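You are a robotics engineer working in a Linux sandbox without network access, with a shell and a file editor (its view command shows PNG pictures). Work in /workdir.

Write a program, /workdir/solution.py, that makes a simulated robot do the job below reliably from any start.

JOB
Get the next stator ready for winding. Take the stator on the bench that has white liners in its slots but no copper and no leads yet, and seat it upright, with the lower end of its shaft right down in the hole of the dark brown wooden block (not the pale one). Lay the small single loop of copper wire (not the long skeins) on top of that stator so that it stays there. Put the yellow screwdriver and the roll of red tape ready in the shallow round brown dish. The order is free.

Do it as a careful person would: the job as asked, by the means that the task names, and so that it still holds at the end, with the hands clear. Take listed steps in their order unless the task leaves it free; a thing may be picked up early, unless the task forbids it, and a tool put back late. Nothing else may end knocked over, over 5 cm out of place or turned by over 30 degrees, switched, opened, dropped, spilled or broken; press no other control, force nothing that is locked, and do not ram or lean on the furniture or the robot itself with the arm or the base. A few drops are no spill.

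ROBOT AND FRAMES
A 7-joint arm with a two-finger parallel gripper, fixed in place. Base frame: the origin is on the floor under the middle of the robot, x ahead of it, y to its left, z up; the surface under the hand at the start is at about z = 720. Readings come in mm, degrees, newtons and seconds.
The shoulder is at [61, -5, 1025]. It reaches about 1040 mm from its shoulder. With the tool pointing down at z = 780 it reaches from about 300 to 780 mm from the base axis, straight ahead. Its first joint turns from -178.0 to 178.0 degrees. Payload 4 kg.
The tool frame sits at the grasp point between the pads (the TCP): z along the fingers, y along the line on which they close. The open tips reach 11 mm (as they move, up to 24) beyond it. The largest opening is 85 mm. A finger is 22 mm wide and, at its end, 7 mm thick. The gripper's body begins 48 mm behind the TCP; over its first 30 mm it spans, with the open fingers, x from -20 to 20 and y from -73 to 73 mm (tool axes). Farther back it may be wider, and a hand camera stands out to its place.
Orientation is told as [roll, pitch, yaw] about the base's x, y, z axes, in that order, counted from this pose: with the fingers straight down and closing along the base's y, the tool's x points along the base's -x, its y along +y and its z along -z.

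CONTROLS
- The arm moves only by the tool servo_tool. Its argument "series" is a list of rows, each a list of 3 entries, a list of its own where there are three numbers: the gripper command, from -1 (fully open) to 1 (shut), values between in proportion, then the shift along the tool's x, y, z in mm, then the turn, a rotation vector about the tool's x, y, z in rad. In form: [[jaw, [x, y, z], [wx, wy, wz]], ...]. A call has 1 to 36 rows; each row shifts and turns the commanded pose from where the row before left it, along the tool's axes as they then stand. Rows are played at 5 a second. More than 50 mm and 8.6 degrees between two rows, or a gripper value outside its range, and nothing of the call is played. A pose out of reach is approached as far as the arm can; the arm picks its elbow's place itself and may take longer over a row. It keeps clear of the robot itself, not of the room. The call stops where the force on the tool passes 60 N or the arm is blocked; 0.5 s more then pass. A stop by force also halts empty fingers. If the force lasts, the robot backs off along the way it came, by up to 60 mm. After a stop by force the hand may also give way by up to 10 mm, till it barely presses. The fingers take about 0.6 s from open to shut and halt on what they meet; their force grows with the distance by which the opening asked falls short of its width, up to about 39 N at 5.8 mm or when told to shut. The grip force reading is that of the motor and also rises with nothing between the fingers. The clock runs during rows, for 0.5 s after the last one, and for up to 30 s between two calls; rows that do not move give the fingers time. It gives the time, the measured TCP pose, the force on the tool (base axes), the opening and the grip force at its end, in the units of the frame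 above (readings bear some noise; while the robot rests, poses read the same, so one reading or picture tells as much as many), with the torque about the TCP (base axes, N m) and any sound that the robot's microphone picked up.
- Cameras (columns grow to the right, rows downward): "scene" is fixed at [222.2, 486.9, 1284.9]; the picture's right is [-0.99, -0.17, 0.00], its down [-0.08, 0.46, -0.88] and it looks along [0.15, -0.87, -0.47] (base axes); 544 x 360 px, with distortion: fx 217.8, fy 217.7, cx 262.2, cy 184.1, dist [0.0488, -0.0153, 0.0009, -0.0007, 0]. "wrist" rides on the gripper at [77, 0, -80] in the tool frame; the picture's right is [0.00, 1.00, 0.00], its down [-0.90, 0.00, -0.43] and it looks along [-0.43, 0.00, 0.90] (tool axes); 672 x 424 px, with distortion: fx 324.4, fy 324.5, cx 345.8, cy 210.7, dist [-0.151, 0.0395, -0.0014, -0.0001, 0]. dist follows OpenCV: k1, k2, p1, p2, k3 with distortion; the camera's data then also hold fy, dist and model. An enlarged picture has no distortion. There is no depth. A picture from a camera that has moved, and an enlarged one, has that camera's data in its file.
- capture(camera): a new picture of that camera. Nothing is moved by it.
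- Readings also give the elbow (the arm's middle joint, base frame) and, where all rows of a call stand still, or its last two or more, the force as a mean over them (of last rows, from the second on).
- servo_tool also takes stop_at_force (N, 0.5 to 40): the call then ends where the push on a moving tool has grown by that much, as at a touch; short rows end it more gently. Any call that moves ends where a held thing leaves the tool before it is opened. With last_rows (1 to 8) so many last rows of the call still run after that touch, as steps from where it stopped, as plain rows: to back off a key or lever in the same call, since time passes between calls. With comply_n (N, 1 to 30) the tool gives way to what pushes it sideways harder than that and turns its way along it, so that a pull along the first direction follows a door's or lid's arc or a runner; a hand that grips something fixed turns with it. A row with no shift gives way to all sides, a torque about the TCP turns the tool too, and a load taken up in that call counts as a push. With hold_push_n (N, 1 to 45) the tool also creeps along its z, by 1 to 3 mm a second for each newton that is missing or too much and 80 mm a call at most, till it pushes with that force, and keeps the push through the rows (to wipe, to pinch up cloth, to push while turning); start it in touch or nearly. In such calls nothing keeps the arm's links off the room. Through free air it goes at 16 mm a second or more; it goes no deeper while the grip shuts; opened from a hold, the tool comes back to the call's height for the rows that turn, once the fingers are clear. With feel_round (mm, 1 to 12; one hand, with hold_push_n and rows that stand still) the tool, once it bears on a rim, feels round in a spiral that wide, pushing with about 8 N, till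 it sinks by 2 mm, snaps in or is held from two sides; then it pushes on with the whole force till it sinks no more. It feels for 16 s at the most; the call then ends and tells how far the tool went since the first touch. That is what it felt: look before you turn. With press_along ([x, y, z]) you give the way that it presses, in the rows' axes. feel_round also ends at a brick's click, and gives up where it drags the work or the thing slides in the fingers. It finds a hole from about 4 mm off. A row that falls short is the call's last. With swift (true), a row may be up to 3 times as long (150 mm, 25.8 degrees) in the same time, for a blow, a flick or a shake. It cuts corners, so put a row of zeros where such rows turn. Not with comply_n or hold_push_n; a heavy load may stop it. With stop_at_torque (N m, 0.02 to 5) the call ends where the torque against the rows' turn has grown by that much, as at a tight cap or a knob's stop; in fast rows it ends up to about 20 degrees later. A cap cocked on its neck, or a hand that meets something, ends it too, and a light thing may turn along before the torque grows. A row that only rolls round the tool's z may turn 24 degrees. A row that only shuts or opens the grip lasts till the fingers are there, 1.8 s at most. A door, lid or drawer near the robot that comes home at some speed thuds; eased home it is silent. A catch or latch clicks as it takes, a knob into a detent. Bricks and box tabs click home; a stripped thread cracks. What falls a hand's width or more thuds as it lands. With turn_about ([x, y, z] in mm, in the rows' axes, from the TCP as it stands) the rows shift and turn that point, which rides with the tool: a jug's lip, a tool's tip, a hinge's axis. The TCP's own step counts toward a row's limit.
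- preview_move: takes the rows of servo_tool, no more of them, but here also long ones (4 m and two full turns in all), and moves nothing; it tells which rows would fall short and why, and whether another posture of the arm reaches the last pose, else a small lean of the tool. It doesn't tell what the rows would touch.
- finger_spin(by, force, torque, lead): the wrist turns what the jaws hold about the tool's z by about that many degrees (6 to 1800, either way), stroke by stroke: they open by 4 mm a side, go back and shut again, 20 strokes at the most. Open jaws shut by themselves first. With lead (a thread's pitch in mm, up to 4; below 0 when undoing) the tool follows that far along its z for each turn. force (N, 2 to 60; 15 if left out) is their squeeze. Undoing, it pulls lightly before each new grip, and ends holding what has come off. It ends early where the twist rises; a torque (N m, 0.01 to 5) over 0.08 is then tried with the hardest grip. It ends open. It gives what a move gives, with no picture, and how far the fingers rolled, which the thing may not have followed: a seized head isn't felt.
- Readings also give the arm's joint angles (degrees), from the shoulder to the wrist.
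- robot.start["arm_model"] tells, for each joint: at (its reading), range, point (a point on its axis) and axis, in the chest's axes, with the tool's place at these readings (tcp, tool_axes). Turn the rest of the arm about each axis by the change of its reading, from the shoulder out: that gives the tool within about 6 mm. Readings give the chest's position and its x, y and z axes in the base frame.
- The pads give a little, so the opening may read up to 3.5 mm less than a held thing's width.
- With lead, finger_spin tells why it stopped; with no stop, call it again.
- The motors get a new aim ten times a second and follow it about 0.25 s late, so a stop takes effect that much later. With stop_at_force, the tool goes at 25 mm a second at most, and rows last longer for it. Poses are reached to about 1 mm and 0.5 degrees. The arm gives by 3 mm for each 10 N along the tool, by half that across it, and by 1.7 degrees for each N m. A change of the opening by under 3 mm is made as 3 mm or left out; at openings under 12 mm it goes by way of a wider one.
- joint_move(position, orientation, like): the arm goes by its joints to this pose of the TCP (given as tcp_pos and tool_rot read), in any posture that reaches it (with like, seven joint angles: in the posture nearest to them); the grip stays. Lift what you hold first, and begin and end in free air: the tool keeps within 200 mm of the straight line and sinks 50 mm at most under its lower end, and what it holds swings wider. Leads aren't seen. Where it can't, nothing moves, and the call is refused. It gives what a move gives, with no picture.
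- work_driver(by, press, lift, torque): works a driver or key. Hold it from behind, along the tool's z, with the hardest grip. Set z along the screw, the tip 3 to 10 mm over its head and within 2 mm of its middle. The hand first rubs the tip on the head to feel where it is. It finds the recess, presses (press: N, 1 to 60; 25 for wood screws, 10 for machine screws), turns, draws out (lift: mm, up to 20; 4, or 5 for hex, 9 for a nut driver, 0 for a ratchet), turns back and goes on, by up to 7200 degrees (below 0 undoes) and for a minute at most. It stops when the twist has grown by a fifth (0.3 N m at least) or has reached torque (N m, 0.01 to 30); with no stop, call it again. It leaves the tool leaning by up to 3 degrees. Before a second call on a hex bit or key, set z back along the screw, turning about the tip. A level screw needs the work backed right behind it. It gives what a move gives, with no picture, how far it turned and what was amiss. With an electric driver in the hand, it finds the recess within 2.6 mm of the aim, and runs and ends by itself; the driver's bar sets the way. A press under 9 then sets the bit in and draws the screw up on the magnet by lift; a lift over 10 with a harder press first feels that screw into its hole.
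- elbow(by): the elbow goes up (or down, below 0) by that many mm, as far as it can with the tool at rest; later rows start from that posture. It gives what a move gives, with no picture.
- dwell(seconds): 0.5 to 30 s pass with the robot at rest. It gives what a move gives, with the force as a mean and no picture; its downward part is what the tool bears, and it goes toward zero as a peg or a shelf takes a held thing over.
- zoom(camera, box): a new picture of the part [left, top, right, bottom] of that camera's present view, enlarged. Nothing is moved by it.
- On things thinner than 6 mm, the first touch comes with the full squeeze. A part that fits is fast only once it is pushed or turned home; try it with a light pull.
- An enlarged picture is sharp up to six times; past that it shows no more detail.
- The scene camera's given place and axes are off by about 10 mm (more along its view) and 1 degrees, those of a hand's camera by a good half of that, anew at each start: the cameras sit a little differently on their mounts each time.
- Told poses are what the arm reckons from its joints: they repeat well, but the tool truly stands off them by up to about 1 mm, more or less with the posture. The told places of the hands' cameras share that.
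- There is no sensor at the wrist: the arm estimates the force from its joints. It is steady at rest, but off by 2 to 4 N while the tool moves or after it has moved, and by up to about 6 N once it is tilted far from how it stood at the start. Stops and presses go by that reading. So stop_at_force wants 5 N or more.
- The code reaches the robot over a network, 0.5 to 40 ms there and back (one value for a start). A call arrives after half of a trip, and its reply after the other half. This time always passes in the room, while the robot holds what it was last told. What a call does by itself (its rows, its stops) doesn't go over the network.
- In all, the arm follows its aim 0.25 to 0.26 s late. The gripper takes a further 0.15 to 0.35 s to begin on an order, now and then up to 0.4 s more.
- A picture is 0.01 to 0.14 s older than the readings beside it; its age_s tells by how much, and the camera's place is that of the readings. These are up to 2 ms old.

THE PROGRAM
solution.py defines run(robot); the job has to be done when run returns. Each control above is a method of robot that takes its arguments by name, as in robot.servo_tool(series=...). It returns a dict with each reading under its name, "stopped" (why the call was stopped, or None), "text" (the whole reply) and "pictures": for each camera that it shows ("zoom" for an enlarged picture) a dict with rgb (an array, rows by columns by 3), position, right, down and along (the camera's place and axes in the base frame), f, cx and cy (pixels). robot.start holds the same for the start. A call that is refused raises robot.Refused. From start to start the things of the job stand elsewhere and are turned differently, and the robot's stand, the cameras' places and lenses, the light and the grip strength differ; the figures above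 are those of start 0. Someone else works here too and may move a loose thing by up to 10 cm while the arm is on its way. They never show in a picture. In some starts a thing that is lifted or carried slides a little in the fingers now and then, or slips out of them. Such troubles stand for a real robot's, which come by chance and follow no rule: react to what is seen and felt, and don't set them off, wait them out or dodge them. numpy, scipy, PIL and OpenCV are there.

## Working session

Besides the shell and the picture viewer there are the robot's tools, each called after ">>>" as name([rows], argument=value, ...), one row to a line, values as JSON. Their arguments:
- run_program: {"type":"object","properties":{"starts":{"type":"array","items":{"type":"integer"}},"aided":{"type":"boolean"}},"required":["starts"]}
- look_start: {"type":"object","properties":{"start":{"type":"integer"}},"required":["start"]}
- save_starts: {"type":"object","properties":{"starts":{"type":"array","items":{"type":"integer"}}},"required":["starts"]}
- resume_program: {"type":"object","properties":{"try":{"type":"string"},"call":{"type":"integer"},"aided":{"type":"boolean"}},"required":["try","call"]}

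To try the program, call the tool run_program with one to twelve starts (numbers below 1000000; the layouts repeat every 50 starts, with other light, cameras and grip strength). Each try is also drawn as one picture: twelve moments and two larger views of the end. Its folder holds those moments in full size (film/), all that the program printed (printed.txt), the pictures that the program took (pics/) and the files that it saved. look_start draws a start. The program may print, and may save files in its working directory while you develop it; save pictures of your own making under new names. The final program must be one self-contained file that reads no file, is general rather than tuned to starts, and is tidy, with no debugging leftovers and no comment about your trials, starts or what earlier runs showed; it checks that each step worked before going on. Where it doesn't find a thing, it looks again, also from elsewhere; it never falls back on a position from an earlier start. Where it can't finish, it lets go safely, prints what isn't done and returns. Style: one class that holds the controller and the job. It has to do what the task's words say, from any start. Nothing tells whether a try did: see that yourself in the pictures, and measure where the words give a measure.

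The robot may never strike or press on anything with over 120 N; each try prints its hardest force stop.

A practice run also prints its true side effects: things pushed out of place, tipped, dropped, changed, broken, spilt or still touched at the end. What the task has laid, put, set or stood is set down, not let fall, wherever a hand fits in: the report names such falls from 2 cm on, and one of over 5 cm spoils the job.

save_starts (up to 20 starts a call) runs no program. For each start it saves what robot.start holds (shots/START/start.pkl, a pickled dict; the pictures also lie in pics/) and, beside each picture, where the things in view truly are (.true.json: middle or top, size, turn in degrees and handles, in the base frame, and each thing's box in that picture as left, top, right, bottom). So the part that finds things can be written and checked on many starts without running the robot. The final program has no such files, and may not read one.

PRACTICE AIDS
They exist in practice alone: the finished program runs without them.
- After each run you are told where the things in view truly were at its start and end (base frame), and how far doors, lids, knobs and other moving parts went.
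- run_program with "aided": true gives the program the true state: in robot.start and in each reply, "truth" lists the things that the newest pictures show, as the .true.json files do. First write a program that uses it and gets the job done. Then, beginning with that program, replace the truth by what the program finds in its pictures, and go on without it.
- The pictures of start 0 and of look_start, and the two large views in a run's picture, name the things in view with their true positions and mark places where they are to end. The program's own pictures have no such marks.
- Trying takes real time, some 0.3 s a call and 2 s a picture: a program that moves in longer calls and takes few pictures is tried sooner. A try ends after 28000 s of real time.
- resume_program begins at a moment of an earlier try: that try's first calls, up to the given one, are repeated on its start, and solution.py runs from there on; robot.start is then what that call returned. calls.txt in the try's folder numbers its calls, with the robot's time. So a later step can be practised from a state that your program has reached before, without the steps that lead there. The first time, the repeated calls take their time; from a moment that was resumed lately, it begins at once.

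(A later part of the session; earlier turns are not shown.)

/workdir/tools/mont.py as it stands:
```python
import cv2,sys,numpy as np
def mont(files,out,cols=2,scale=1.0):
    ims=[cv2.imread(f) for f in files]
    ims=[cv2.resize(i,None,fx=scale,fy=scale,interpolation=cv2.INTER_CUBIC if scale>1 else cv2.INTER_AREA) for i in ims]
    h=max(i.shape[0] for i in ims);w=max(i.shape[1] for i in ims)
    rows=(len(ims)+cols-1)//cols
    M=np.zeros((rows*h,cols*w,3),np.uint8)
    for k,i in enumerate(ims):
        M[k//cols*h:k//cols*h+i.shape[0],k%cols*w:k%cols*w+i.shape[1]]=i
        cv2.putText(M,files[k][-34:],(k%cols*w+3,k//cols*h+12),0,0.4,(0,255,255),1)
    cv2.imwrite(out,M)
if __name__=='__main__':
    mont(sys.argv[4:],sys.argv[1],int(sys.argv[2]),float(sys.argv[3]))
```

View /workdir/view/a.png

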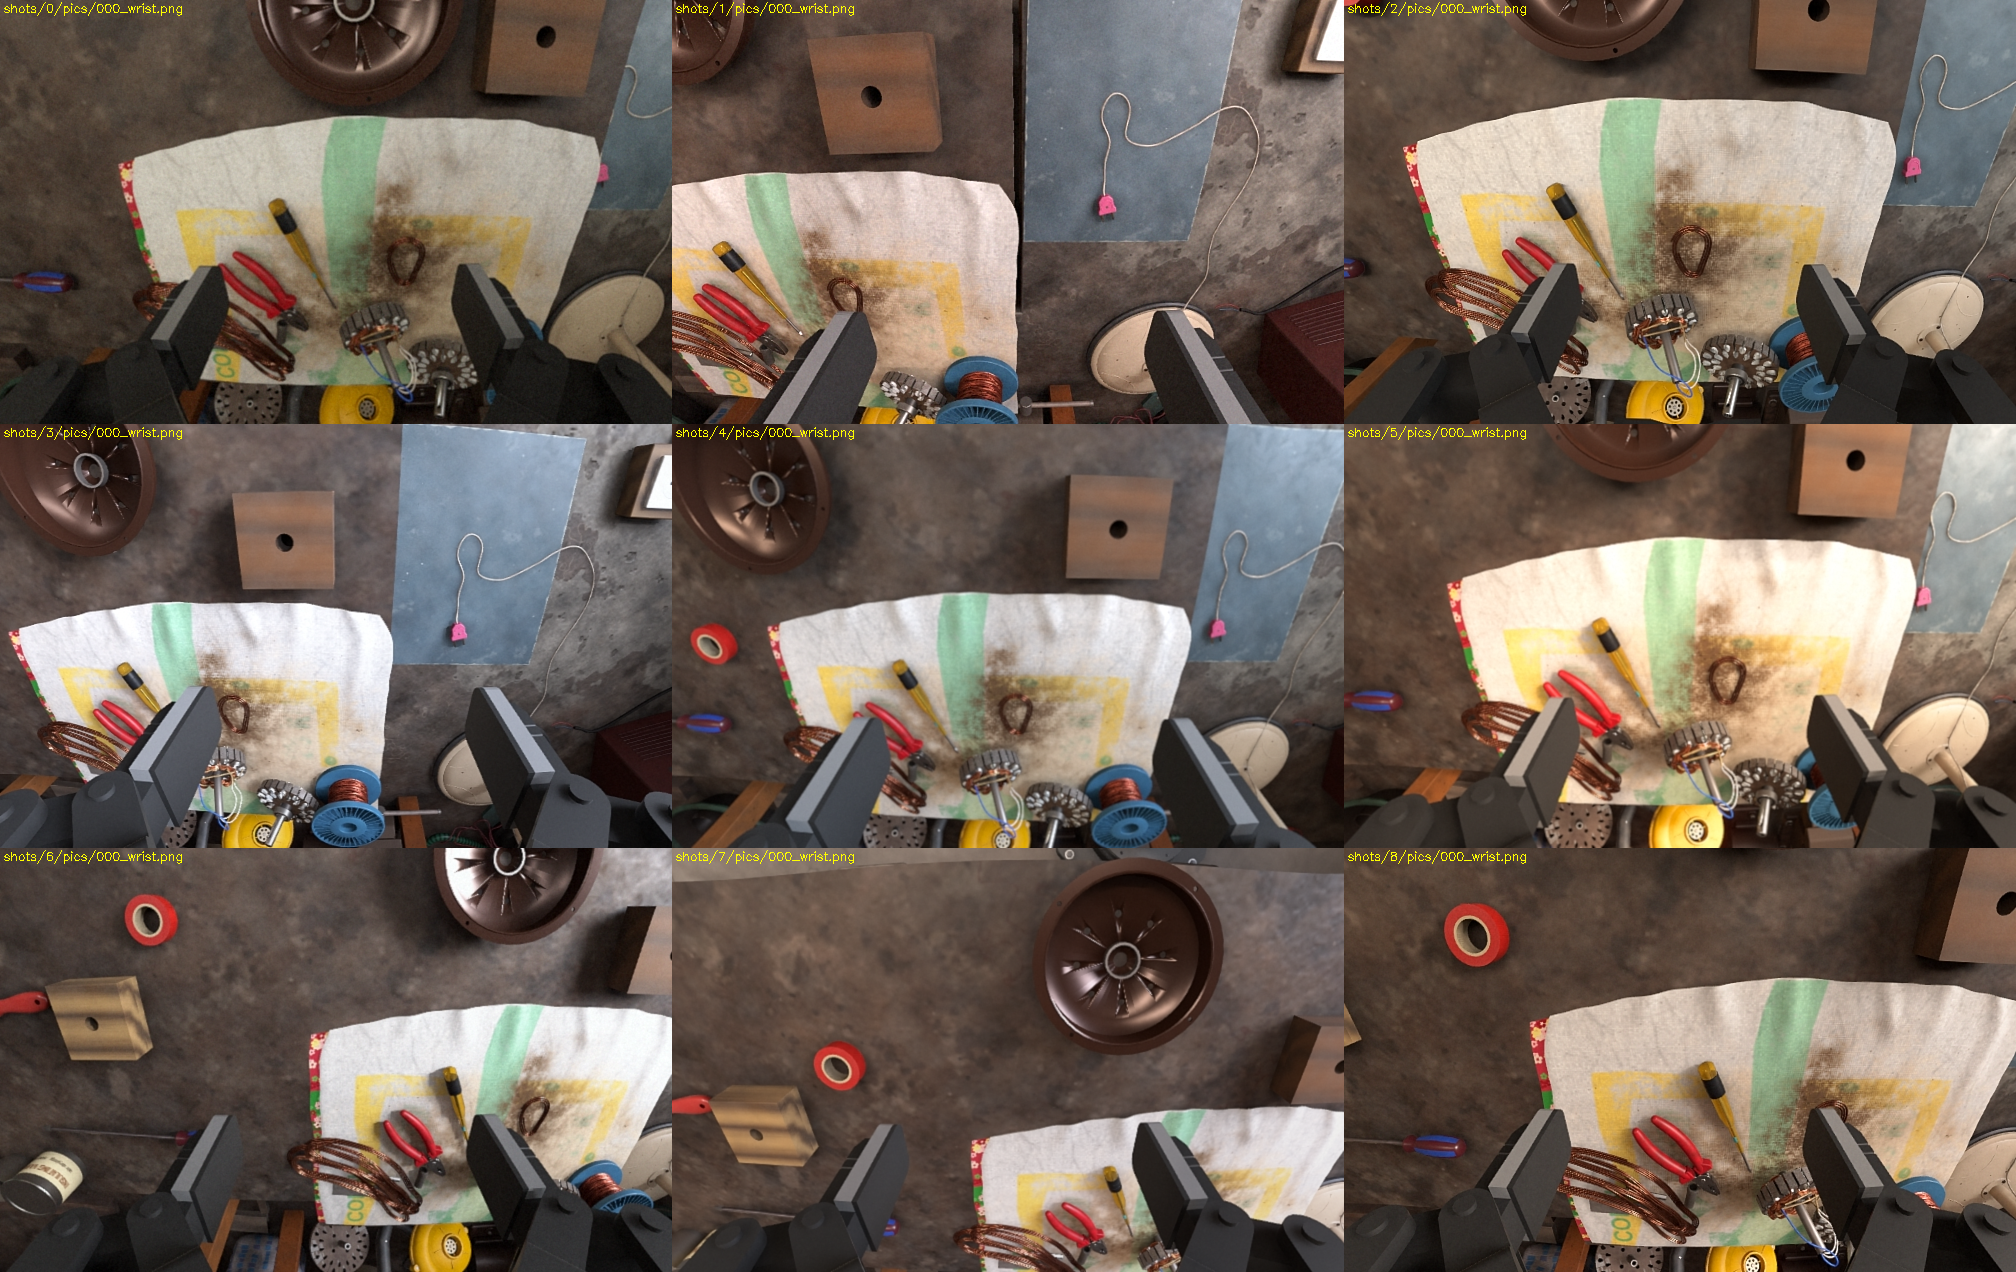

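View /workdir/view/b.png

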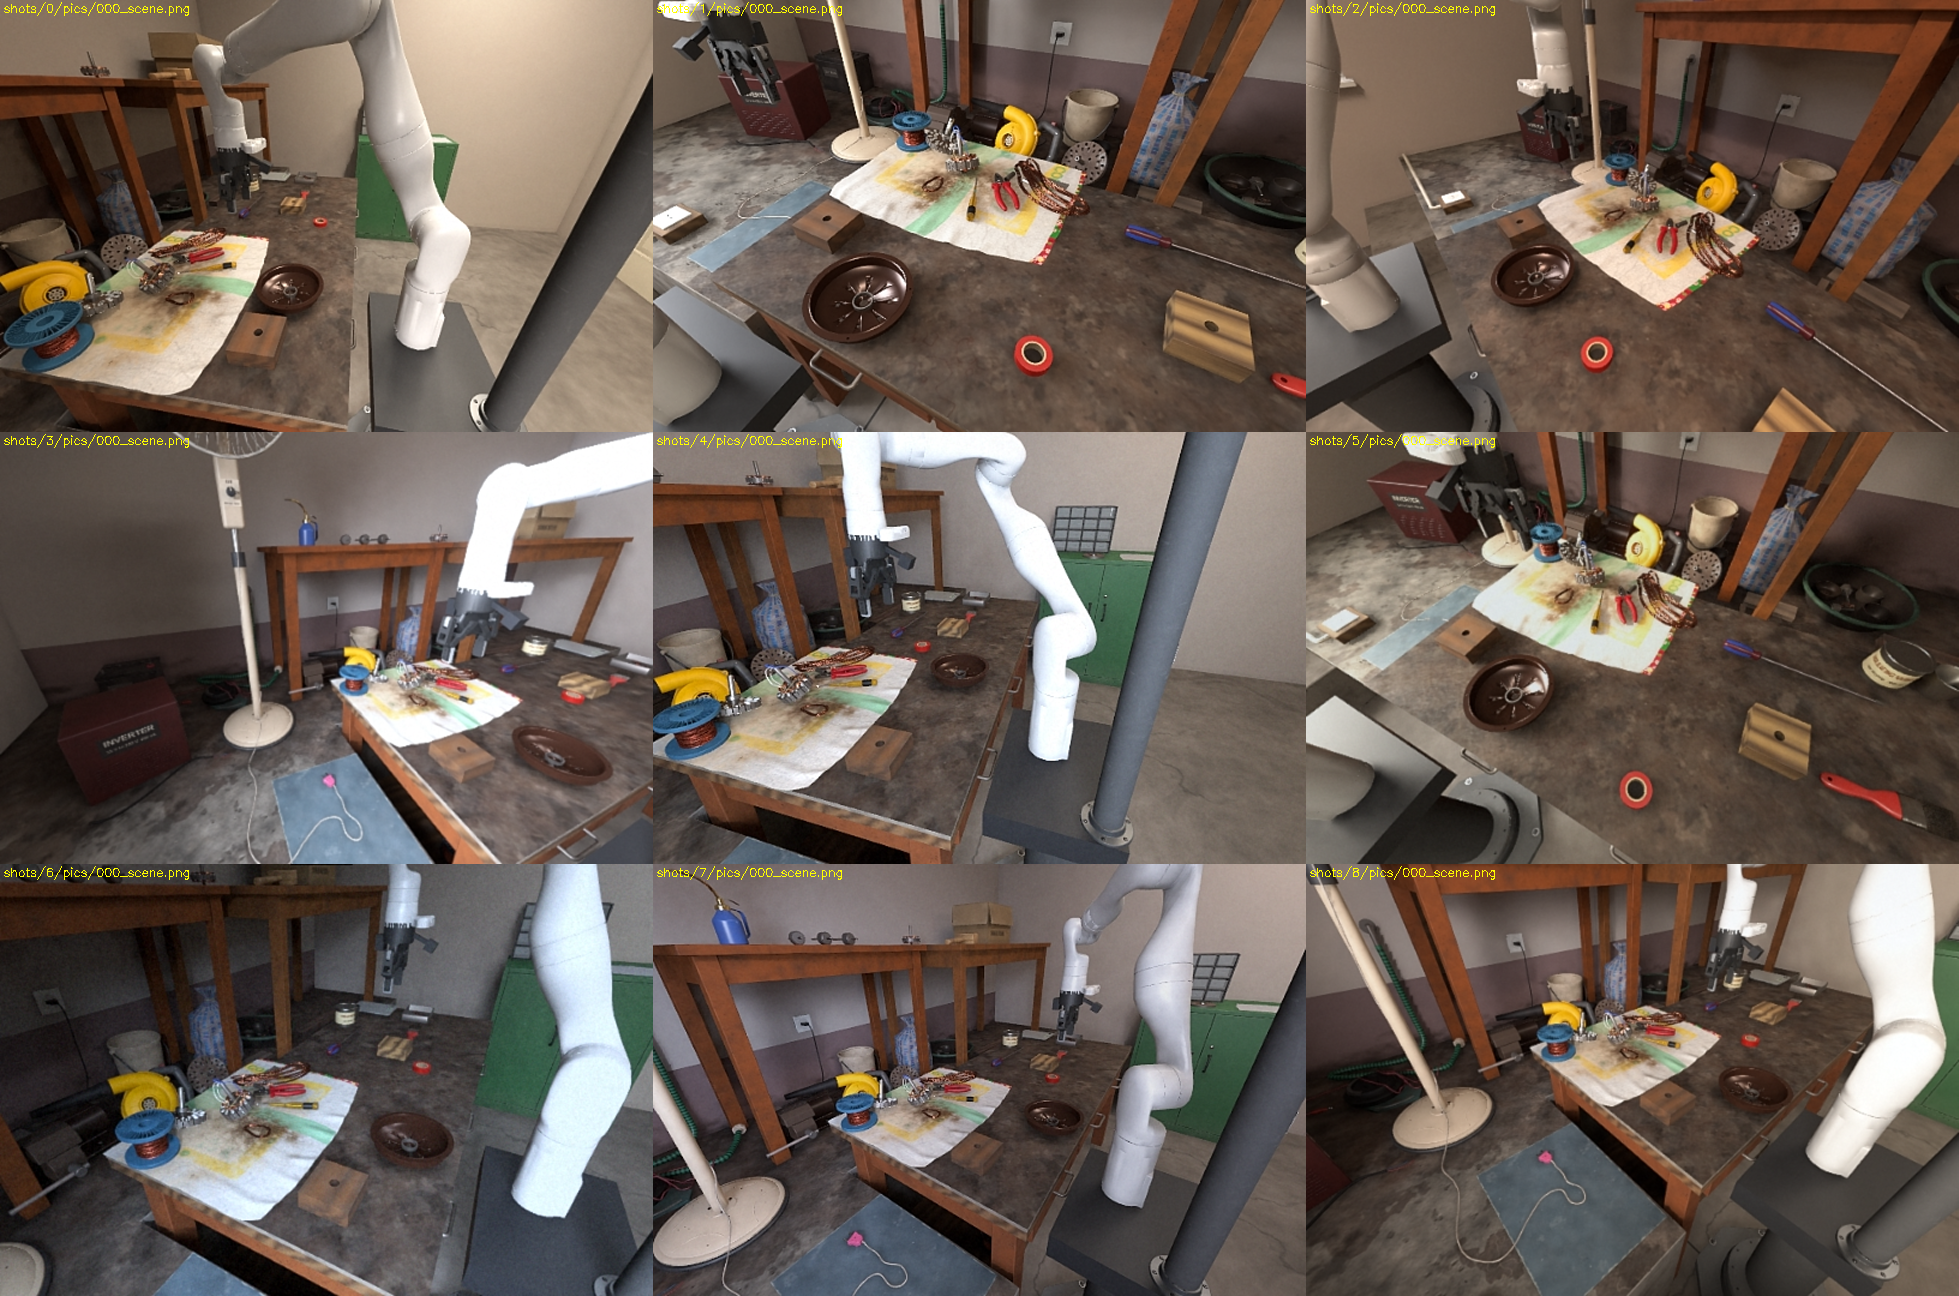

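```bash
cd /workdir; cat > tools/base.py <<'E'
import numpy as np, cv2, pickle
from scipy.spatial.transform import Rotation as Rot
R0=np.diag([-1.,1.,-1.])
def rpy(r,p,y): return Rot.from_euler('xyz',[r,p,y],degrees=True).as_matrix()@R0
def to_rpy(R): return Rot.from_matrix(R@R0).as_euler('xyz',degrees=True)
class Base:
    def __init__(s,robot):
        s.robot=robot; s.jaw=-1.0; s.take(robot.start); s.n=0
    def take(s,r):
        s.r=r
        if 'tcp_pos' in r:
            s.p=np.array(r['tcp_pos'],float); s.R=rpy(*r['tool_rot'])
        return r
    def rows(s,way,step=45,turn=8):
        p,R=s.p.copy(),s.R.copy(); rows=[]
        for q,Q in way:
            q=np.array(q,float)
            w=Rot.from_matrix(R.T@Q).as_rotvec()
            n=max(1,int(np.ceil(max(np.linalg.norm(q-p)/step,np.degrees(np.linalg.norm(w))/turn))))
            d=(q-p)/n
            for i in range(n):
                rows.append([s.jaw,(R.T@d).tolist(),(w/n).tolist()])
                R=R@Rot.from_rotvec(w/n).as_matrix()
            p=q
        return rows
    def move(s,p,R=None,step=45,turn=8,**k):
        rows=s.rows([(p,s.R if R is None else R)],step,turn)
        for i in range(0,len(rows),36):
            r=s.take(s.robot.servo_tool(series=rows[i:i+36],**k))
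            if r['stopped']: print('stopped',r['stopped']); break
        print('move',np.round(p,1),'->',s.p,r['tool_rot'],'F',r['ft_force'],'T',r['wrist_torque'],'op',r['opening'],'q',r.get('joint angles'))
        return r
    def grip(s,mm,n=1):
        s.jaw=float(np.clip(1-mm/42.5,-1,1))
        r=s.take(s.robot.servo_tool(series=[[s.jaw,[0,0,0],[0,0,0]]]*n))
        print('grip',mm,r['opening'],r['gripper_force'],r['ft_force'])
        return r
    def save(s,r,name):
        pickle.dump(dict(r),open(name+'.pkl','wb'))
E
cat tools/base.py > solution.py; cat >> solution.py <<'E'
def run(robot):
    b=Base(robot)
    r=b.move([700,0,950],rpy(0,-10,0)); print(r['text'], r.keys(), r['pictures'].keys())
    r=robot.capture(camera='wrist'); b.save(r,'a'); print(r['text'])
    b.move([800,34,900],rpy(0,-20,0))
    r=robot.capture(camera='wrist'); b.save(r,'b')
    r=robot.zoom(camera='wrist',box=[230,130,460,330]); b.save(r,'bz'); print(r['text'],{k:v for k,v in r['pictures']['zoom'].items() if k!='rgb'},r['pictures']['zoom']['rgb'].shape)
    b.move([880,34,930],rpy(0,-30,0))
    r=robot.capture(camera='wrist'); b.save(r,'c')
    b.move([790,34,830],rpy(0,-50,0))
    r=robot.capture(camera='wrist'); b.save(r,'d')
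    r=robot.zoom(camera='wrist',box=[200,100,490,400]); b.save(r,'dz')
    b.move([700,-34,830],rpy(0,0,0))
    r=robot.capture(camera='wrist'); b.save(r,'e')
    b.move([690,-168,860],rpy(0,0,0))
    r=robot.capture(camera='wrist'); b.save(r,'f')
    b.move([420,-105,900],rpy(0,10,0))
    r=robot.capture(camera='wrist'); b.save(r,'g')
    b.move([450,80,870],rpy(0,10,0))
    r=robot.capture(camera='wrist'); b.save(r,'h')
E
```

```text
(no output)
```

>>> run_program(starts=[0], aided=true)

```text
start 0: the program ran to its end; ended at 18 s after 18 calls; force stops 0; side effects: none; picture: runs/004_start0/film.png
truly, at the start (base frame, mm): taped screwdriver middle [706.0, -168.0, 729.0], turned 21.0 degrees; ceiling fan cover middle [399.0, -105.0, 740.0], turned 8.0 degrees; insulating tape middle [373.0, -572.0, 729.0], turned 67.0 degrees; lined stator middle [909.0, 34.0, 776.0], turned -81.0 degrees; dark varnishing stand bore top [430.0, 80.0, 744.0], turned -90.0 degrees; small copper coil middle [714.0, -33.0, 723.0]; dark varnishing stand middle [430.0, 80.0, 742.0], turned -90.0 degrees; stator lead middle [827.0, -63.0, 825.0]; stator lead middle [831.0, -35.0, 810.0]; woven sack middle [757.0, -93.0, 721.0], its own corners [[537.0, 196.0, 721.0], [558.0, -381.0, 722.0], [982.0, -398.0, 721.0], [995.0, 216.0, 721.0]], 100% lying open; flowered oilcloth middle [761.0, -107.0, 720.0], its own corners [[549.0, 186.0, 720.0], [566.0, -407.0, 720.0], [978.0, -413.0, 720.0], [985.0, 195.0, 720.0]], 100% lying open; pliers handle middle [756.0, -221.0, 730.0], turned to -0.0 degrees (shut 0.0, open 32.0); stator lead middle [837.0, -31.0, 808.0]; half-wound stator middle [820.0, -68.0, 778.0], turned -91.0 degrees; pliers middle [775.0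, -236.0, 730.0], turned 38.0 degrees; pipe drift middle [842.0, -219.0, 729.0], turned -9.0 degrees
truly, at the end (base frame, mm): taped screwdriver middle [706.0, -168.0, 729.0], turned 21.0 degrees; ceiling fan cover middle [399.0, -105.0, 740.0], turned 8.0 degrees; insulating tape middle [373.0, -572.0, 729.0], turned 67.0 degrees; lined stator middle [909.0, 34.0, 776.0], turned -81.0 degrees; dark varnishing stand bore top [430.0, 80.0, 744.0], turned -90.0 degrees; small copper coil middle [714.0, -33.0, 723.0]; dark varnishing stand middle [430.0, 80.0, 742.0], turned -90.0 degrees; tool drawer middle [410.0, -101.0, 586.0], slid to 0.0 (shut 0.0, open 320.0); woven sack middle [757.0, -93.0, 721.0], its own corners [[537.0, 196.0, 721.0], [558.0, -381.0, 722.0], [982.0, -398.0, 721.0], [995.0, 216.0, 721.0]], 100% lying open; flowered oilcloth middle [761.0, -107.0, 720.0], its own corners [[549.0, 186.0, 720.0], [566.0, -407.0, 720.0], [978.0, -413.0, 720.0], [985.0, 195.0, 720.0]], 100% lying open; stator lead middle [831.0, -35.0, 810.0]; stator lead middle [827.0, -63.0, 825.0]; stator lead middle [837.0, -31.0, 808.0]; half-wound stator middle [820.0, -68.0, 778.0], turned -91.0 degrees
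truly, parts that move: pliers handle turns from 0 (shut) to 32 (open) degrees: -0 at the start, -0 to -0 on the way, -0 at the end; stator bearing turns from 0 (shut) to 360 (open) degrees: 0 at the start, 0 to 0 on the way, 0 at the end; tool drawer slides from 0 (shut) to 320 (open) mm: 0 at the start, 0 to 0 on the way, 0 at the end
move [700   0 950] -> [699.8   0.  950. ] [0.1, -10.0, 0.0] F [0.0, -0.3, -1.3] T [-0.05, 0.01, -0.11] op 85.2 q [17.6, 45.4, 38.6, 63.9, -30.2, 69.5, -161.8]
time_s: 2.3
tcp_pos: [699.8, 0.0, 950.0]
tool_rot: [0.1, -10.0, 0.0]
ft_force: [0.0, -0.3, -1.3]
wrist_torque: [-0.05, 0.01, -0.11]
opening: 85.2
gripper_force: 0.1
joint angles: [17.6, 45.4, 38.6, 63.9, -30.2, 69.5, -161.8]
elbow: [349.9, 85.0, 1317.0]
joints allow a turn about the tool's z of: [20.0, -360.0]
chest position: [0.1, 0.1, 1024.7]
chest axes: [[1.0, 0.0, 0.0], [0.0, 1.0, 0.0], [0.0, 0.0, 1.0]] dict_keys(['stopped', 'text', 'time_s', 'tcp_pos', 'tool_rot', 'ft_force', 'wrist_torque', 'opening', 'gripper_force', 'joint angles', 'elbow', "joints allow a turn about the tool's z of", 'chest position', 'chest axes', 'truth', 'pictures']) dict_keys([])
taken
move [800  34 900] -> [799.4  33.6 900.7] [0.0, -20.1, 0.0] F [0.4, -0.9, -1.1] T [0.17, -0.14, -0.17] op 85.2 q [17.3, 55.1, 36.7, 55.4, -35.4, 57.9, -165.0]
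2.04 times; it has an f, cx and cy of its own {'position': array([700.4,  34.1, 949. ]), 'right': array([-8.e-04,  1.e+00, -8.e-04]), 'down': array([0.7001, 0.0011, 0.7141]), 'along': array([ 0.7141,  0.    , -0.7001]), 'f': 660.8, 'cx': 337.6, 'cy': 168.7, 'age_s': 0.091} (422, 672, 3)
move [880  34 930] -> [880.5  33.8 928.4] [0.0, -29.9, -0.1] F [0.6, 0.4, -1.0] T [-0.05, 0.0, -0.2] op 85.2 q [14.0, 60.1, 36.8, 42.3, -37.5, 54.9, -168.0]
move [790  34 830] -> [790.7  34.7 830.5] [-0.1, -50.0, 0.3] F [-0.5, 1.0, -2.8] T [-0.04, -0.3, -0.24] op 85.2 q [-8.4, 52.6, -19.8, 96.3, -35.1, -22.7, -137.2]
move [700 -34 830] -> [698.7 -34.4 830. ] [-0.1, 0.0, -0.1] F [-0.3, -0.8, 2.1] T [0.01, -0.06, -0.26] op 85.2 q [11.6, 59.2, 37.3, 57.3, -32.9, 72.6, -159.5]
move [ 690 -168  860] -> [ 691.3 -167.4  859.9] [-0.1, 0.0, -0.1] F [-0.1, -0.5, 0.6] T [-0.09, -0.02, -0.11] op 85.2 q [-1.7, 59.2, 37.0, 50.6, -31.8, 78.1, -150.0]
move [ 420 -105  900] -> [ 420.1 -106.7  900.3] [0.0, 10.0, 0.3] F [0.3, -0.7, 0.9] T [-0.05, 0.08, -0.06] op 85.2 q [16.1, 30.5, 44.7, 104.5, -18.5, 63.4, -143.8]
move [450  80 870] -> [450.2  80.9 870. ] [0.1, 10.1, -0.2] F [-0.4, -0.3, 1.2] T [-0.1, -0.17, -0.13] op 85.2 q [37.0, 35.5, 41.0, 101.9, -25.4, 63.1, -165.7]
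```

```bash
cd /workdir; ls -R runs/004_start0; cat runs/004_start0/calls.txt; python3 tools/mont.py view/a.png 3 1 runs/004_start0/pics/*wrist.png runs/004_start0/pics/*zoom*.png
```

```text
runs/004_start0:
a.pkl
b.pkl
bz.pkl
c.pkl
calls.txt
d.pkl
dz.pkl
e.pkl
f.pkl
film
film.png
g.pkl
h.pkl
pics
printed.txt
solution.py

runs/004_start0/film:
00_0s.png
01_0s.png
02_6s.png
03_6s.png
04_6s.png
05_6s.png
06_13s.png
07_13s.png
08_13s.png
09_13s.png
10_18s.png
11_18s.png

runs/004_start0/pics:
000_scene.json
000_scene.png
000_wrist.json
000_wrist.png
002_wrist.json
002_wrist.png
004_wrist.json
004_wrist.png
005_zoom.json
005_zoom.png
008_wrist.json
008_wrist.png
010_wrist.json
010_wrist.png
011_zoom.json
011_zoom.png
013_wrist.json
013_wrist.png
016_wrist.json
016_wrist.png
018_wrist.json
018_wrist.png
020_wrist.json
020_wrist.png
1 2.3 s servo_tool
2 2.3 s capture
3 4.3 s servo_tool
4 4.3 s capture
5 4.4 s zoom
6 6.2 s servo_tool
7 6.2 s capture
8 8.4 s servo_tool
9 8.4 s capture
10 8.5 s zoom
11 11.0 s servo_tool
12 11.0 s capture
13 13.1 s servo_tool
14 13.1 s capture
15 15.8 s servo_tool
16 15.8 s capture
17 17.5 s servo_tool
18 17.5 s capture
```

View /workdir/view/a.png

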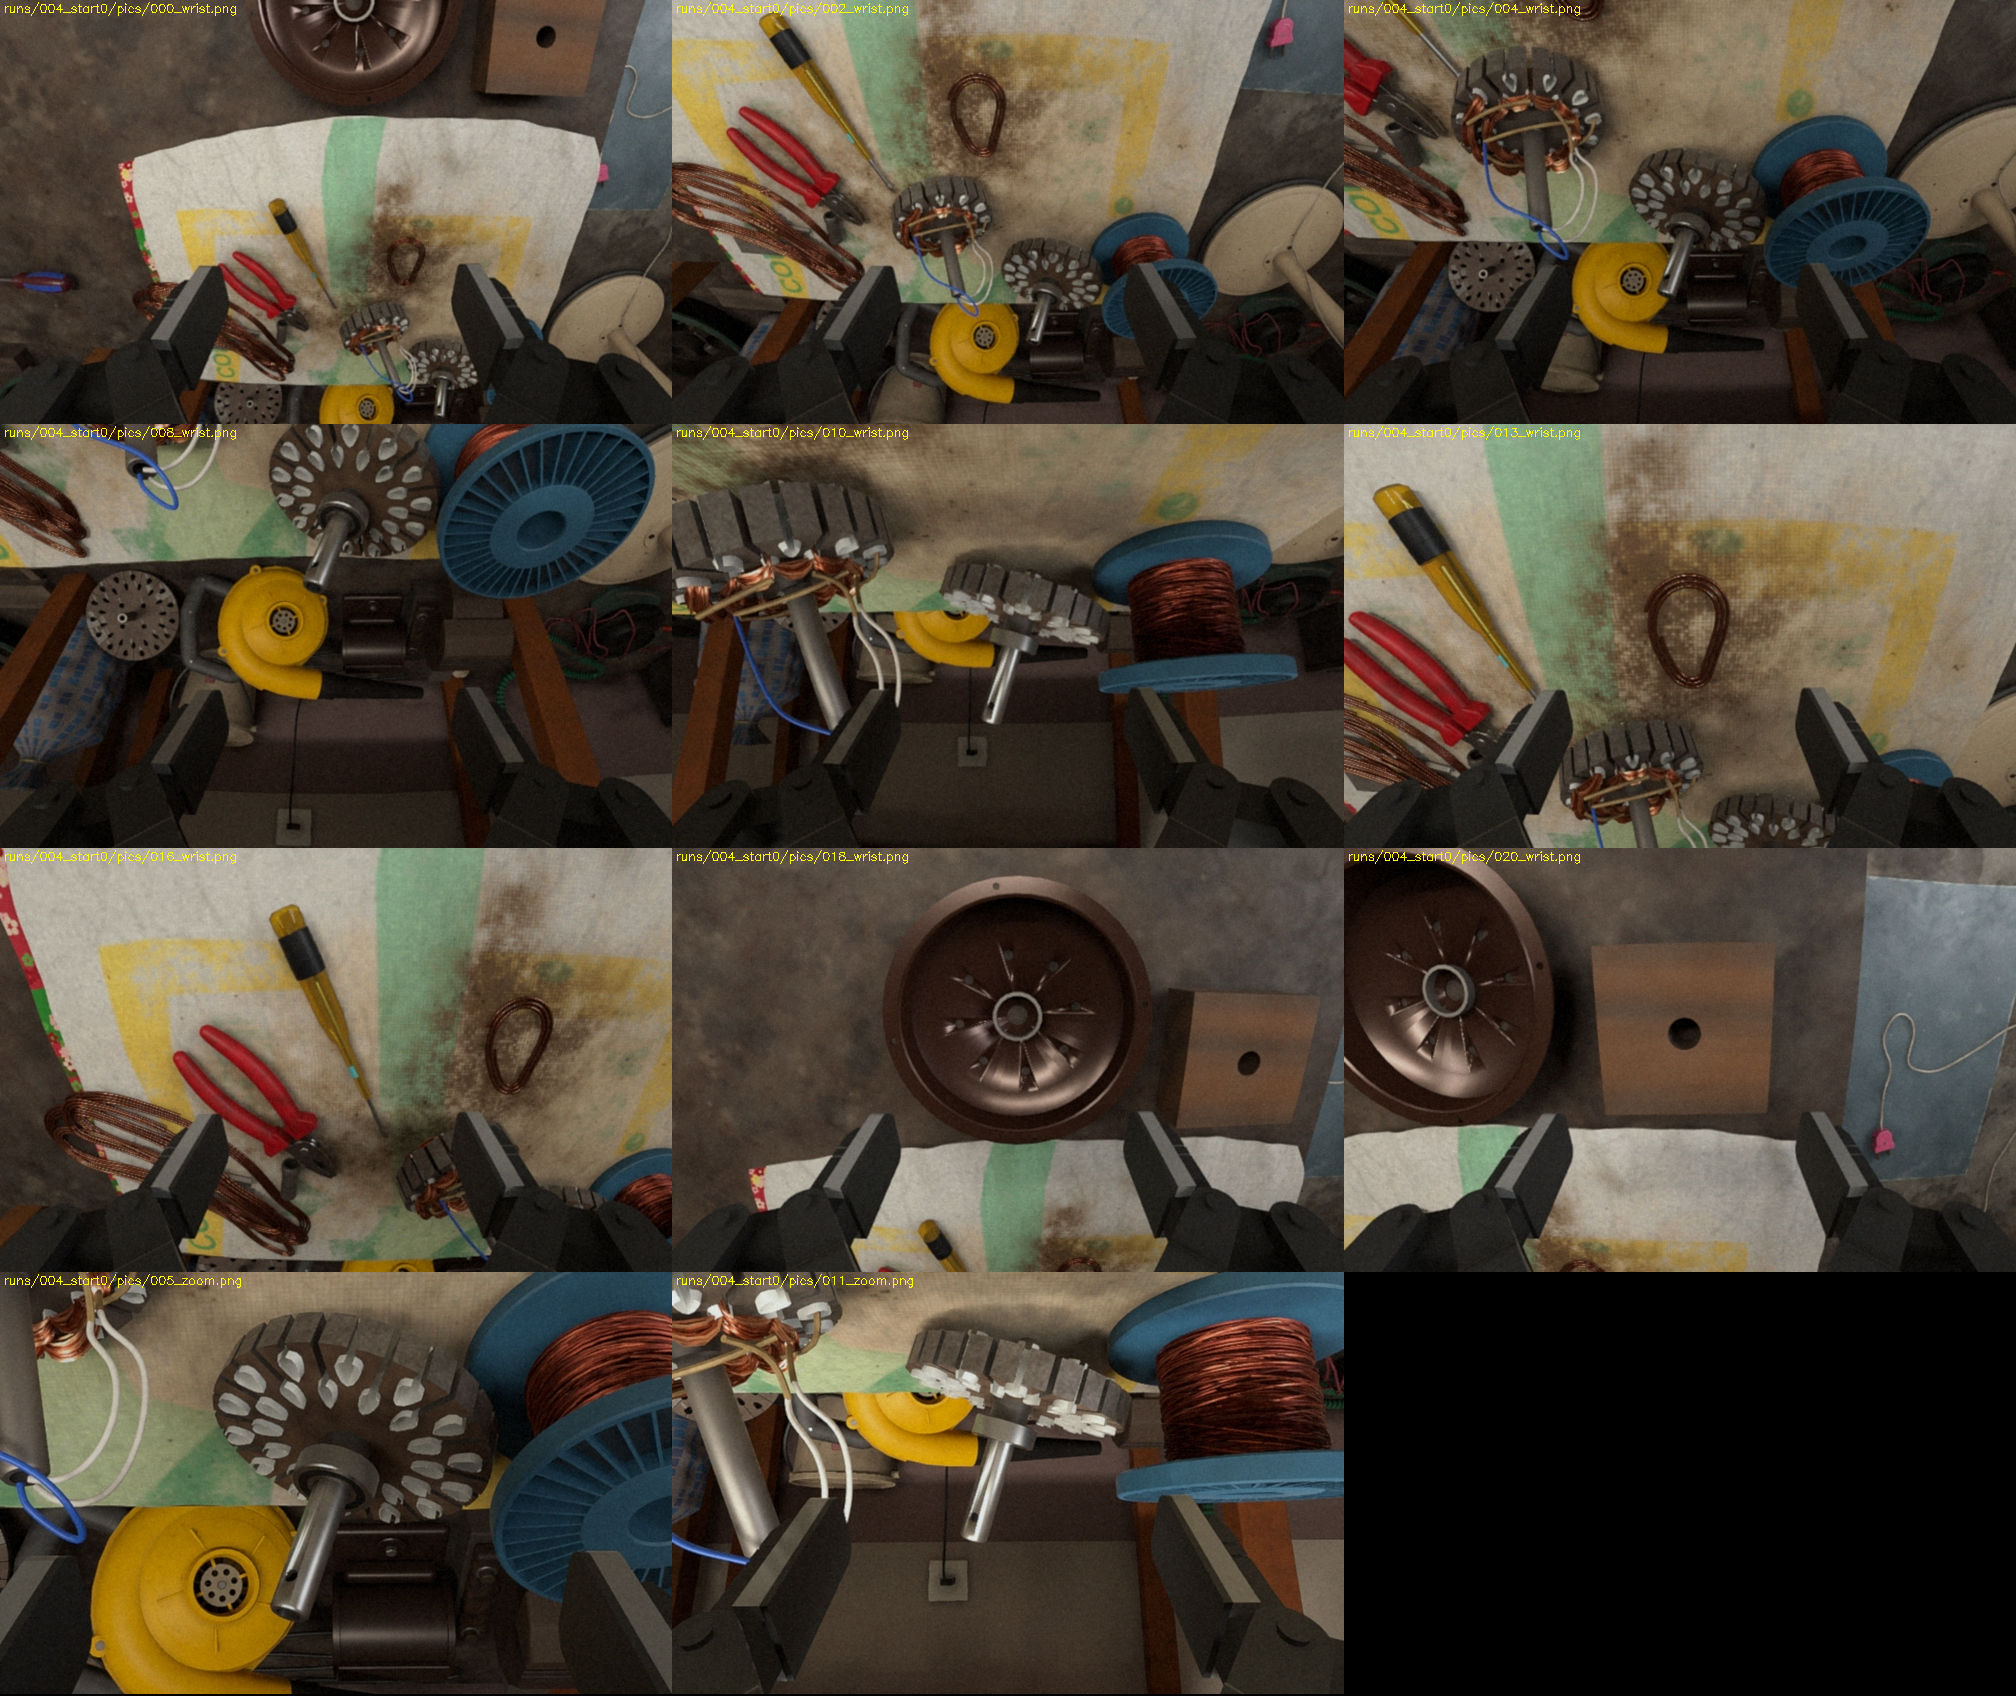

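View /workdir/runs/004_start0/film.png

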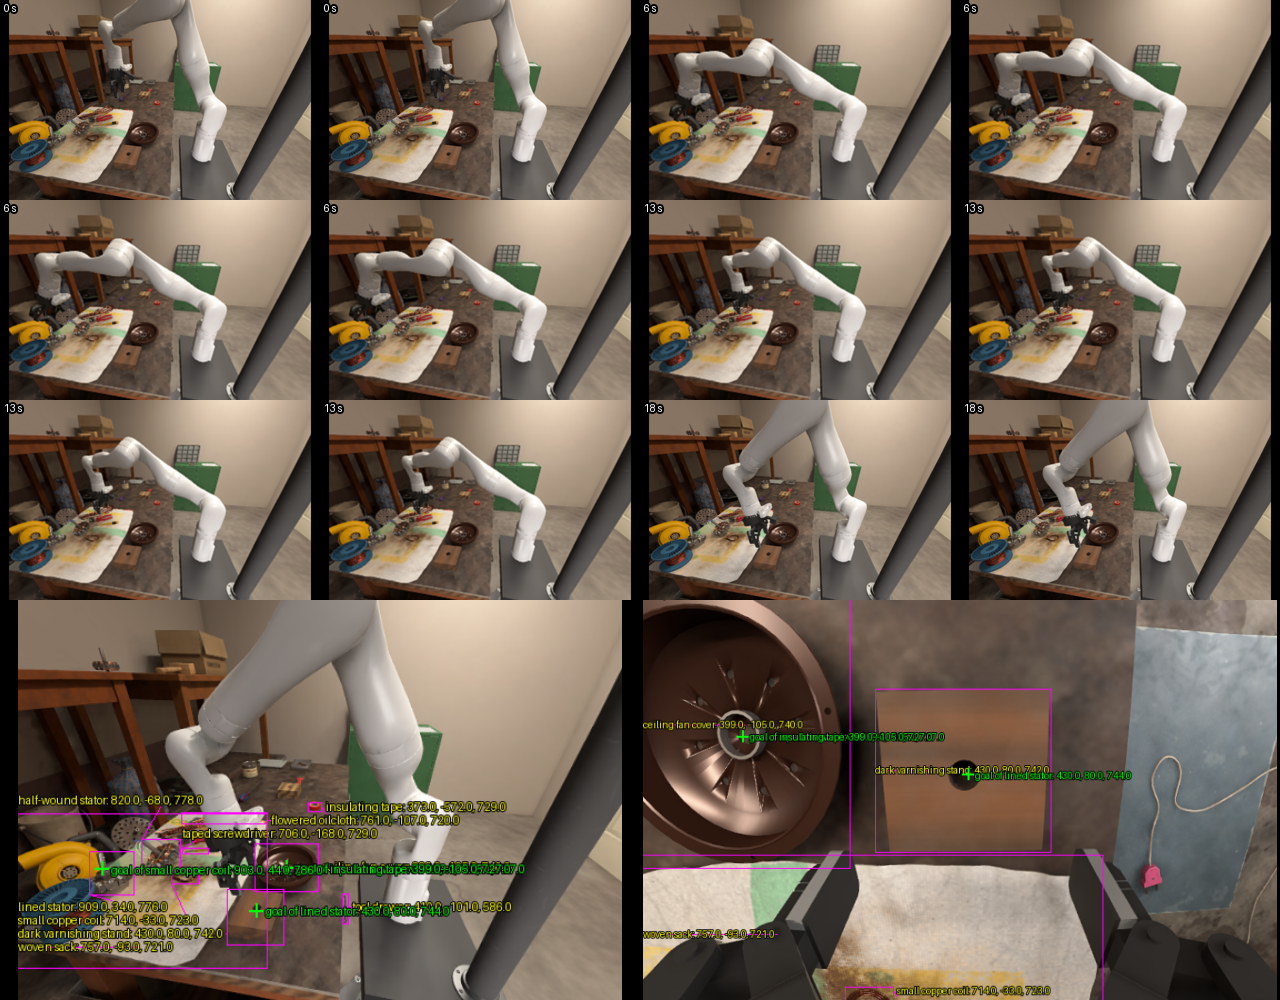

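```bash
cd /workdir; cat > tools/cal.py <<'E'
import numpy as np, cv2, pickle, sys, time
from scipy.spatial.transform import Rotation as Rot
from scipy.optimize import least_squares
R0=np.diag([-1.,1.,-1.])
def rpy(r,p,y): return Rot.from_euler('xyz',[r,p,y],degrees=True).as_matrix()@R0
class V:
    def __init__(s,pic):
        s.rgb=pic['rgb']; s.C0=np.array(pic['position'],float)
        M=np.array([pic['right'],pic['down'],pic['along']],float).T
        u,_,vt=np.linalg.svd(M); s.M0=u@vt
        s.K=np.array([[pic['f'],0,pic['cx']],[0,pic.get('fy',pic['f']),pic['cy']],[0,0,1.]])
        s.d=np.array(pic.get('dist',[0]*5),float); s.set(np.zeros(6))
    def set(s,x):
        s.C=s.C0+s.M0@x[:3]; s.M=s.M0@Rot.from_rotvec(x[3:]).as_matrix()
    def norm(s,uv):
        return cv2.undistortPointsIter(np.array(uv,float).reshape(-1,1,2),s.K,s.d,None,None,(3,30,1e-9)).reshape(-1,2)
    def rays(s,uv):
        n=s.norm(uv); r=np.c_[n,np.ones(len(n))]@s.M.T
        return r/np.linalg.norm(r,axis=1,keepdims=True)
    def proj(s,P):
        P=np.array(P,float); q=(P.reshape(-1,3)-s.C)@s.M
        return cv2.projectPoints(q,np.zeros(3),np.zeros(3),s.K,s.d)[0].reshape(P.shape[:-1]+(2,))
    def onz(s,uv,z):
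        r=s.rays(uv); return s.C+r*((z-s.C[2])/r[:,2:3])
def tri(obs):
    A=np.zeros((3,3));b=np.zeros(3)
    for v,uv in obs:
        r=v.rays([uv])[0]; P=np.eye(3)-np.outer(r,r); A+=P; b+=P@v.C
    X=np.linalg.solve(A,b)
    return X,[np.round(v.proj(X)-uv,1).tolist() for v,uv in obs]
def calib(views,verbose=True):
    sift=cv2.SIFT_create(1500,contrastThreshold=0.015)
    F=[]
    for v in views:
        g=cv2.cvtColor(v.rgb,cv2.COLOR_RGB2GRAY)
        k,d=sift.detectAndCompute(g,None); n=v.norm([p.pt for p in k]); n=np.c_[n,np.ones(len(n))]
        F.append((n/np.linalg.norm(n,axis=1,keepdims=True),d))
    bf=cv2.BFMatcher(); pairs=[]
    for i in range(len(views)):
        for j in range(i):
            m=[a for a,b in bf.knnMatch(F[i][1],F[j][1],k=2) if a.distance<0.75*b.distance]
            if len(m)<8: continue
            a=F[i][0][[x.queryIdx for x in m]]; b=F[j][0][[x.trainIdx for x in m]]
            pairs.append([i,j,a,b])
    def err(i,j,a,b):
        A=a@views[i].M.T;B=b@views[j].M.T;t=views[j].C-views[i].C;t=t/np.linalg.norm(t)
        e=np.einsum('ij,ij->i',np.cross(A,B),np.tile(t,(len(A),1)))
        return 324*e/np.sqrt((np.cross(A,t)**2).sum(1)+(np.cross(B,t)**2).sum(1))
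    def res(x):
        for v in views: v.set(x*[1,1,1,.01,.01,.01])
        return np.concatenate([err(*p) for p in pairs]+[x/[6,6,6,1.2,1.2,1.2]*0.4])
    x=np.zeros(6)
    for th in (15,4,1.5):
        res(x)
        for p in pairs:
            k=np.abs(err(*p))<th; p[2]=p[2][k];p[3]=p[3][k]
        o=least_squares(res,x,loss='soft_l1',f_scale=th/4); x=o.x
    if verbose:
        print([(p[0],p[1],len(p[2])) for p in pairs]); print('x',x.round(2),'rms',o.fun.std(), 'sd',(np.sqrt(np.diag(np.linalg.inv(o.jac.T@o.jac)))*0.4).round(2))
    res(x); return x*[1,1,1,.01,.01,.01]
def load(f):
    r=pickle.load(open(f,'rb')); return V(list(r['pictures'].values())[0])
E
cat > /tmp/t.py <<'E'
import sys; sys.path.insert(0,'tools')
from cal import *
D='runs/004_start0/'
vs={n:load(D+n+'.pkl') for n in 'a b c d e f g h bz dz'.split()}
x=calib([vs[n] for n in 'abcdefgh'])
for v in vs.values(): v.set(x)
pickle.dump(vs,open('/tmp/vs.pkl','wb'))
# shaft top centre
print(tri([(vs['bz'],(292,341)),(vs['dz'],(303,265)),(vs['c'],(316,160))]))
print('hole',tri([(vs['g'],(577,215)),(vs['h'],(340,185))]))
print('boss',tri([(vs['g'],(345,167)),(vs['h'],(101,139))]))
E
python3 /tmp/t.py; python3 -c "
import cv2,numpy as np
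a=cv2.imread('runs/004_start0/pics/005_zoom.png')[20:370,190:520];b=cv2.imread('runs/004_start0/pics/011_zoom.png')[0:350,190:520]
cv2.imwrite('view/a.png',cv2.resize(np.hstack([a,b]),None,fx=2.5,fy=2.5,interpolation=cv2.INTER_CUBIC))"
```

```text
[(1, 0, 104), (2, 0, 35), (2, 1, 99), (3, 0, 6), (3, 1, 5), (3, 2, 12), (4, 0, 144), (4, 1, 22), (4, 2, 1), (4, 3, 1), (5, 0, 75), (5, 1, 4), (5, 2, 0), (5, 3, 0), (5, 4, 106), (6, 0, 5), (6, 1, 0), (6, 2, 1), (6, 3, 1), (6, 4, 5), (6, 5, 4), (7, 0, 5), (7, 1, 0), (7, 2, 1), (7, 3, 0), (7, 4, 11), (7, 5, 0), (7, 6, 30)]
x [69.77  6.23  2.11 -1.17 -0.31  1.57] rms 0.5222889720491979 sd [3.023e+01 9.100e-01 3.200e-01 7.000e-02 6.000e-02 3.000e-02]
(array([919.87008011,  85.68360797, 832.31075821]), [[-0.5, -0.5], [1.2, 0.0], [-0.8, 0.2]])
hole (array([436.12863641, 146.94482126, 763.21232348]), [[0.0, -0.3], [-0.0, 0.3]])
boss (array([402.97991015, -37.72724233, 727.47356592]), [[0.2, -1.2], [-0.1, 1.3]])
```

View /workdir/view/a.png

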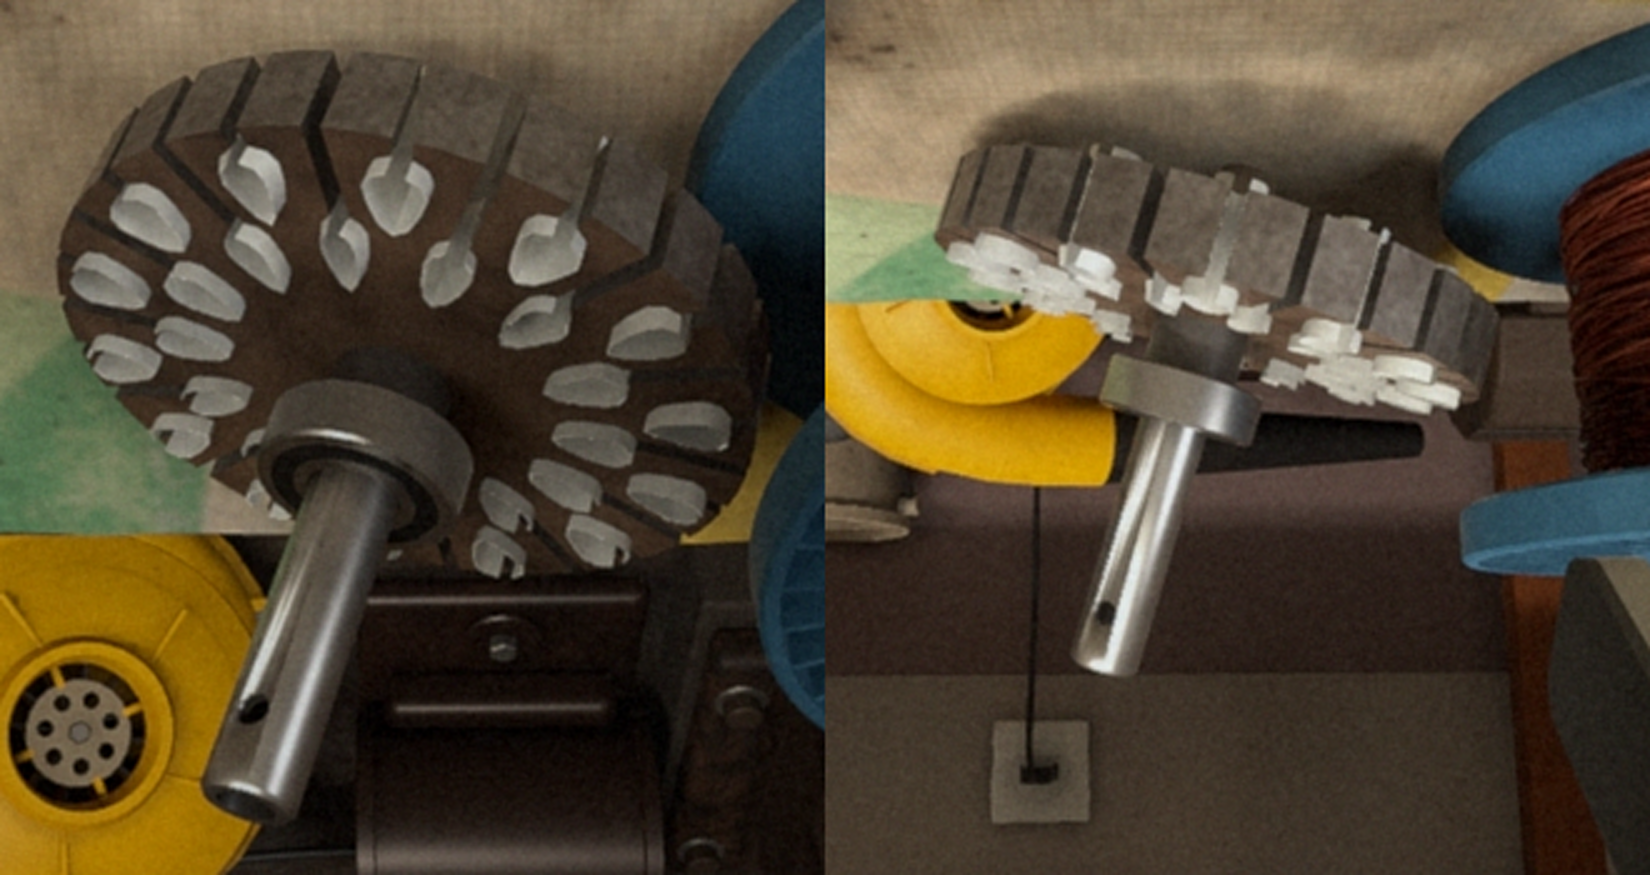

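```bash
cd /workdir; cat tools/base.py > solution.py; cat >> solution.py <<'E'
def run(robot):
    b=Base(robot)
    def shot(n,box=None):
        b.take(robot.servo_tool(series=[[b.jaw,[0,0,0],[0,0,0]]]))
        r=robot.capture(camera='wrist'); r.update({k:b.r[k] for k in ('tcp_pos','tool_rot','joint angles','opening')}); b.save(r,n)
        if box: b.save(robot.zoom(camera='wrist',box=box),n+'z')
    def cam(target,dist,R):
        al=R@np.array([-0.43,0,0.903])
        return np.array(target)-dist*al-R@np.array([77,0,-80.])
    q7=robot.start['joint angles'][6]
    s=1 if q7<0 else -1
    T=[620,-100,720]
    for n,(p,y) in zip('abcde',[(0,0),(0,60),(0,120),(0,180),(20,180)]):
        R=rpy(0,p,s*y)
        b.move(cam(T,400,R),R); shot(n)
    R=rpy(0,40,180); b.move([860,30,940],R); shot('f',[200,50,490,300])
    R=rpy(0,45,180); b.move([900,25,880],R); shot('g')
    R=rpy(20,45,180); b.move([860,-30,930],R); shot('h')
    R=rpy(0,45,180); b.move([750,30,950],R)
    R=rpy(0,25,180); b.move(cam([399,-105,740],270,R),R); shot('i')
    R=rpy(0,-10,180); b.move(cam([399,-105,740],270,R),R); shot('j')
    R=rpy(0,-20,90*s); b.move(cam([399,-105,740],270,R),R); shot('k')
    b.save(robot.capture(camera='scene'),'s')
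E
```

```text
(no output)
```

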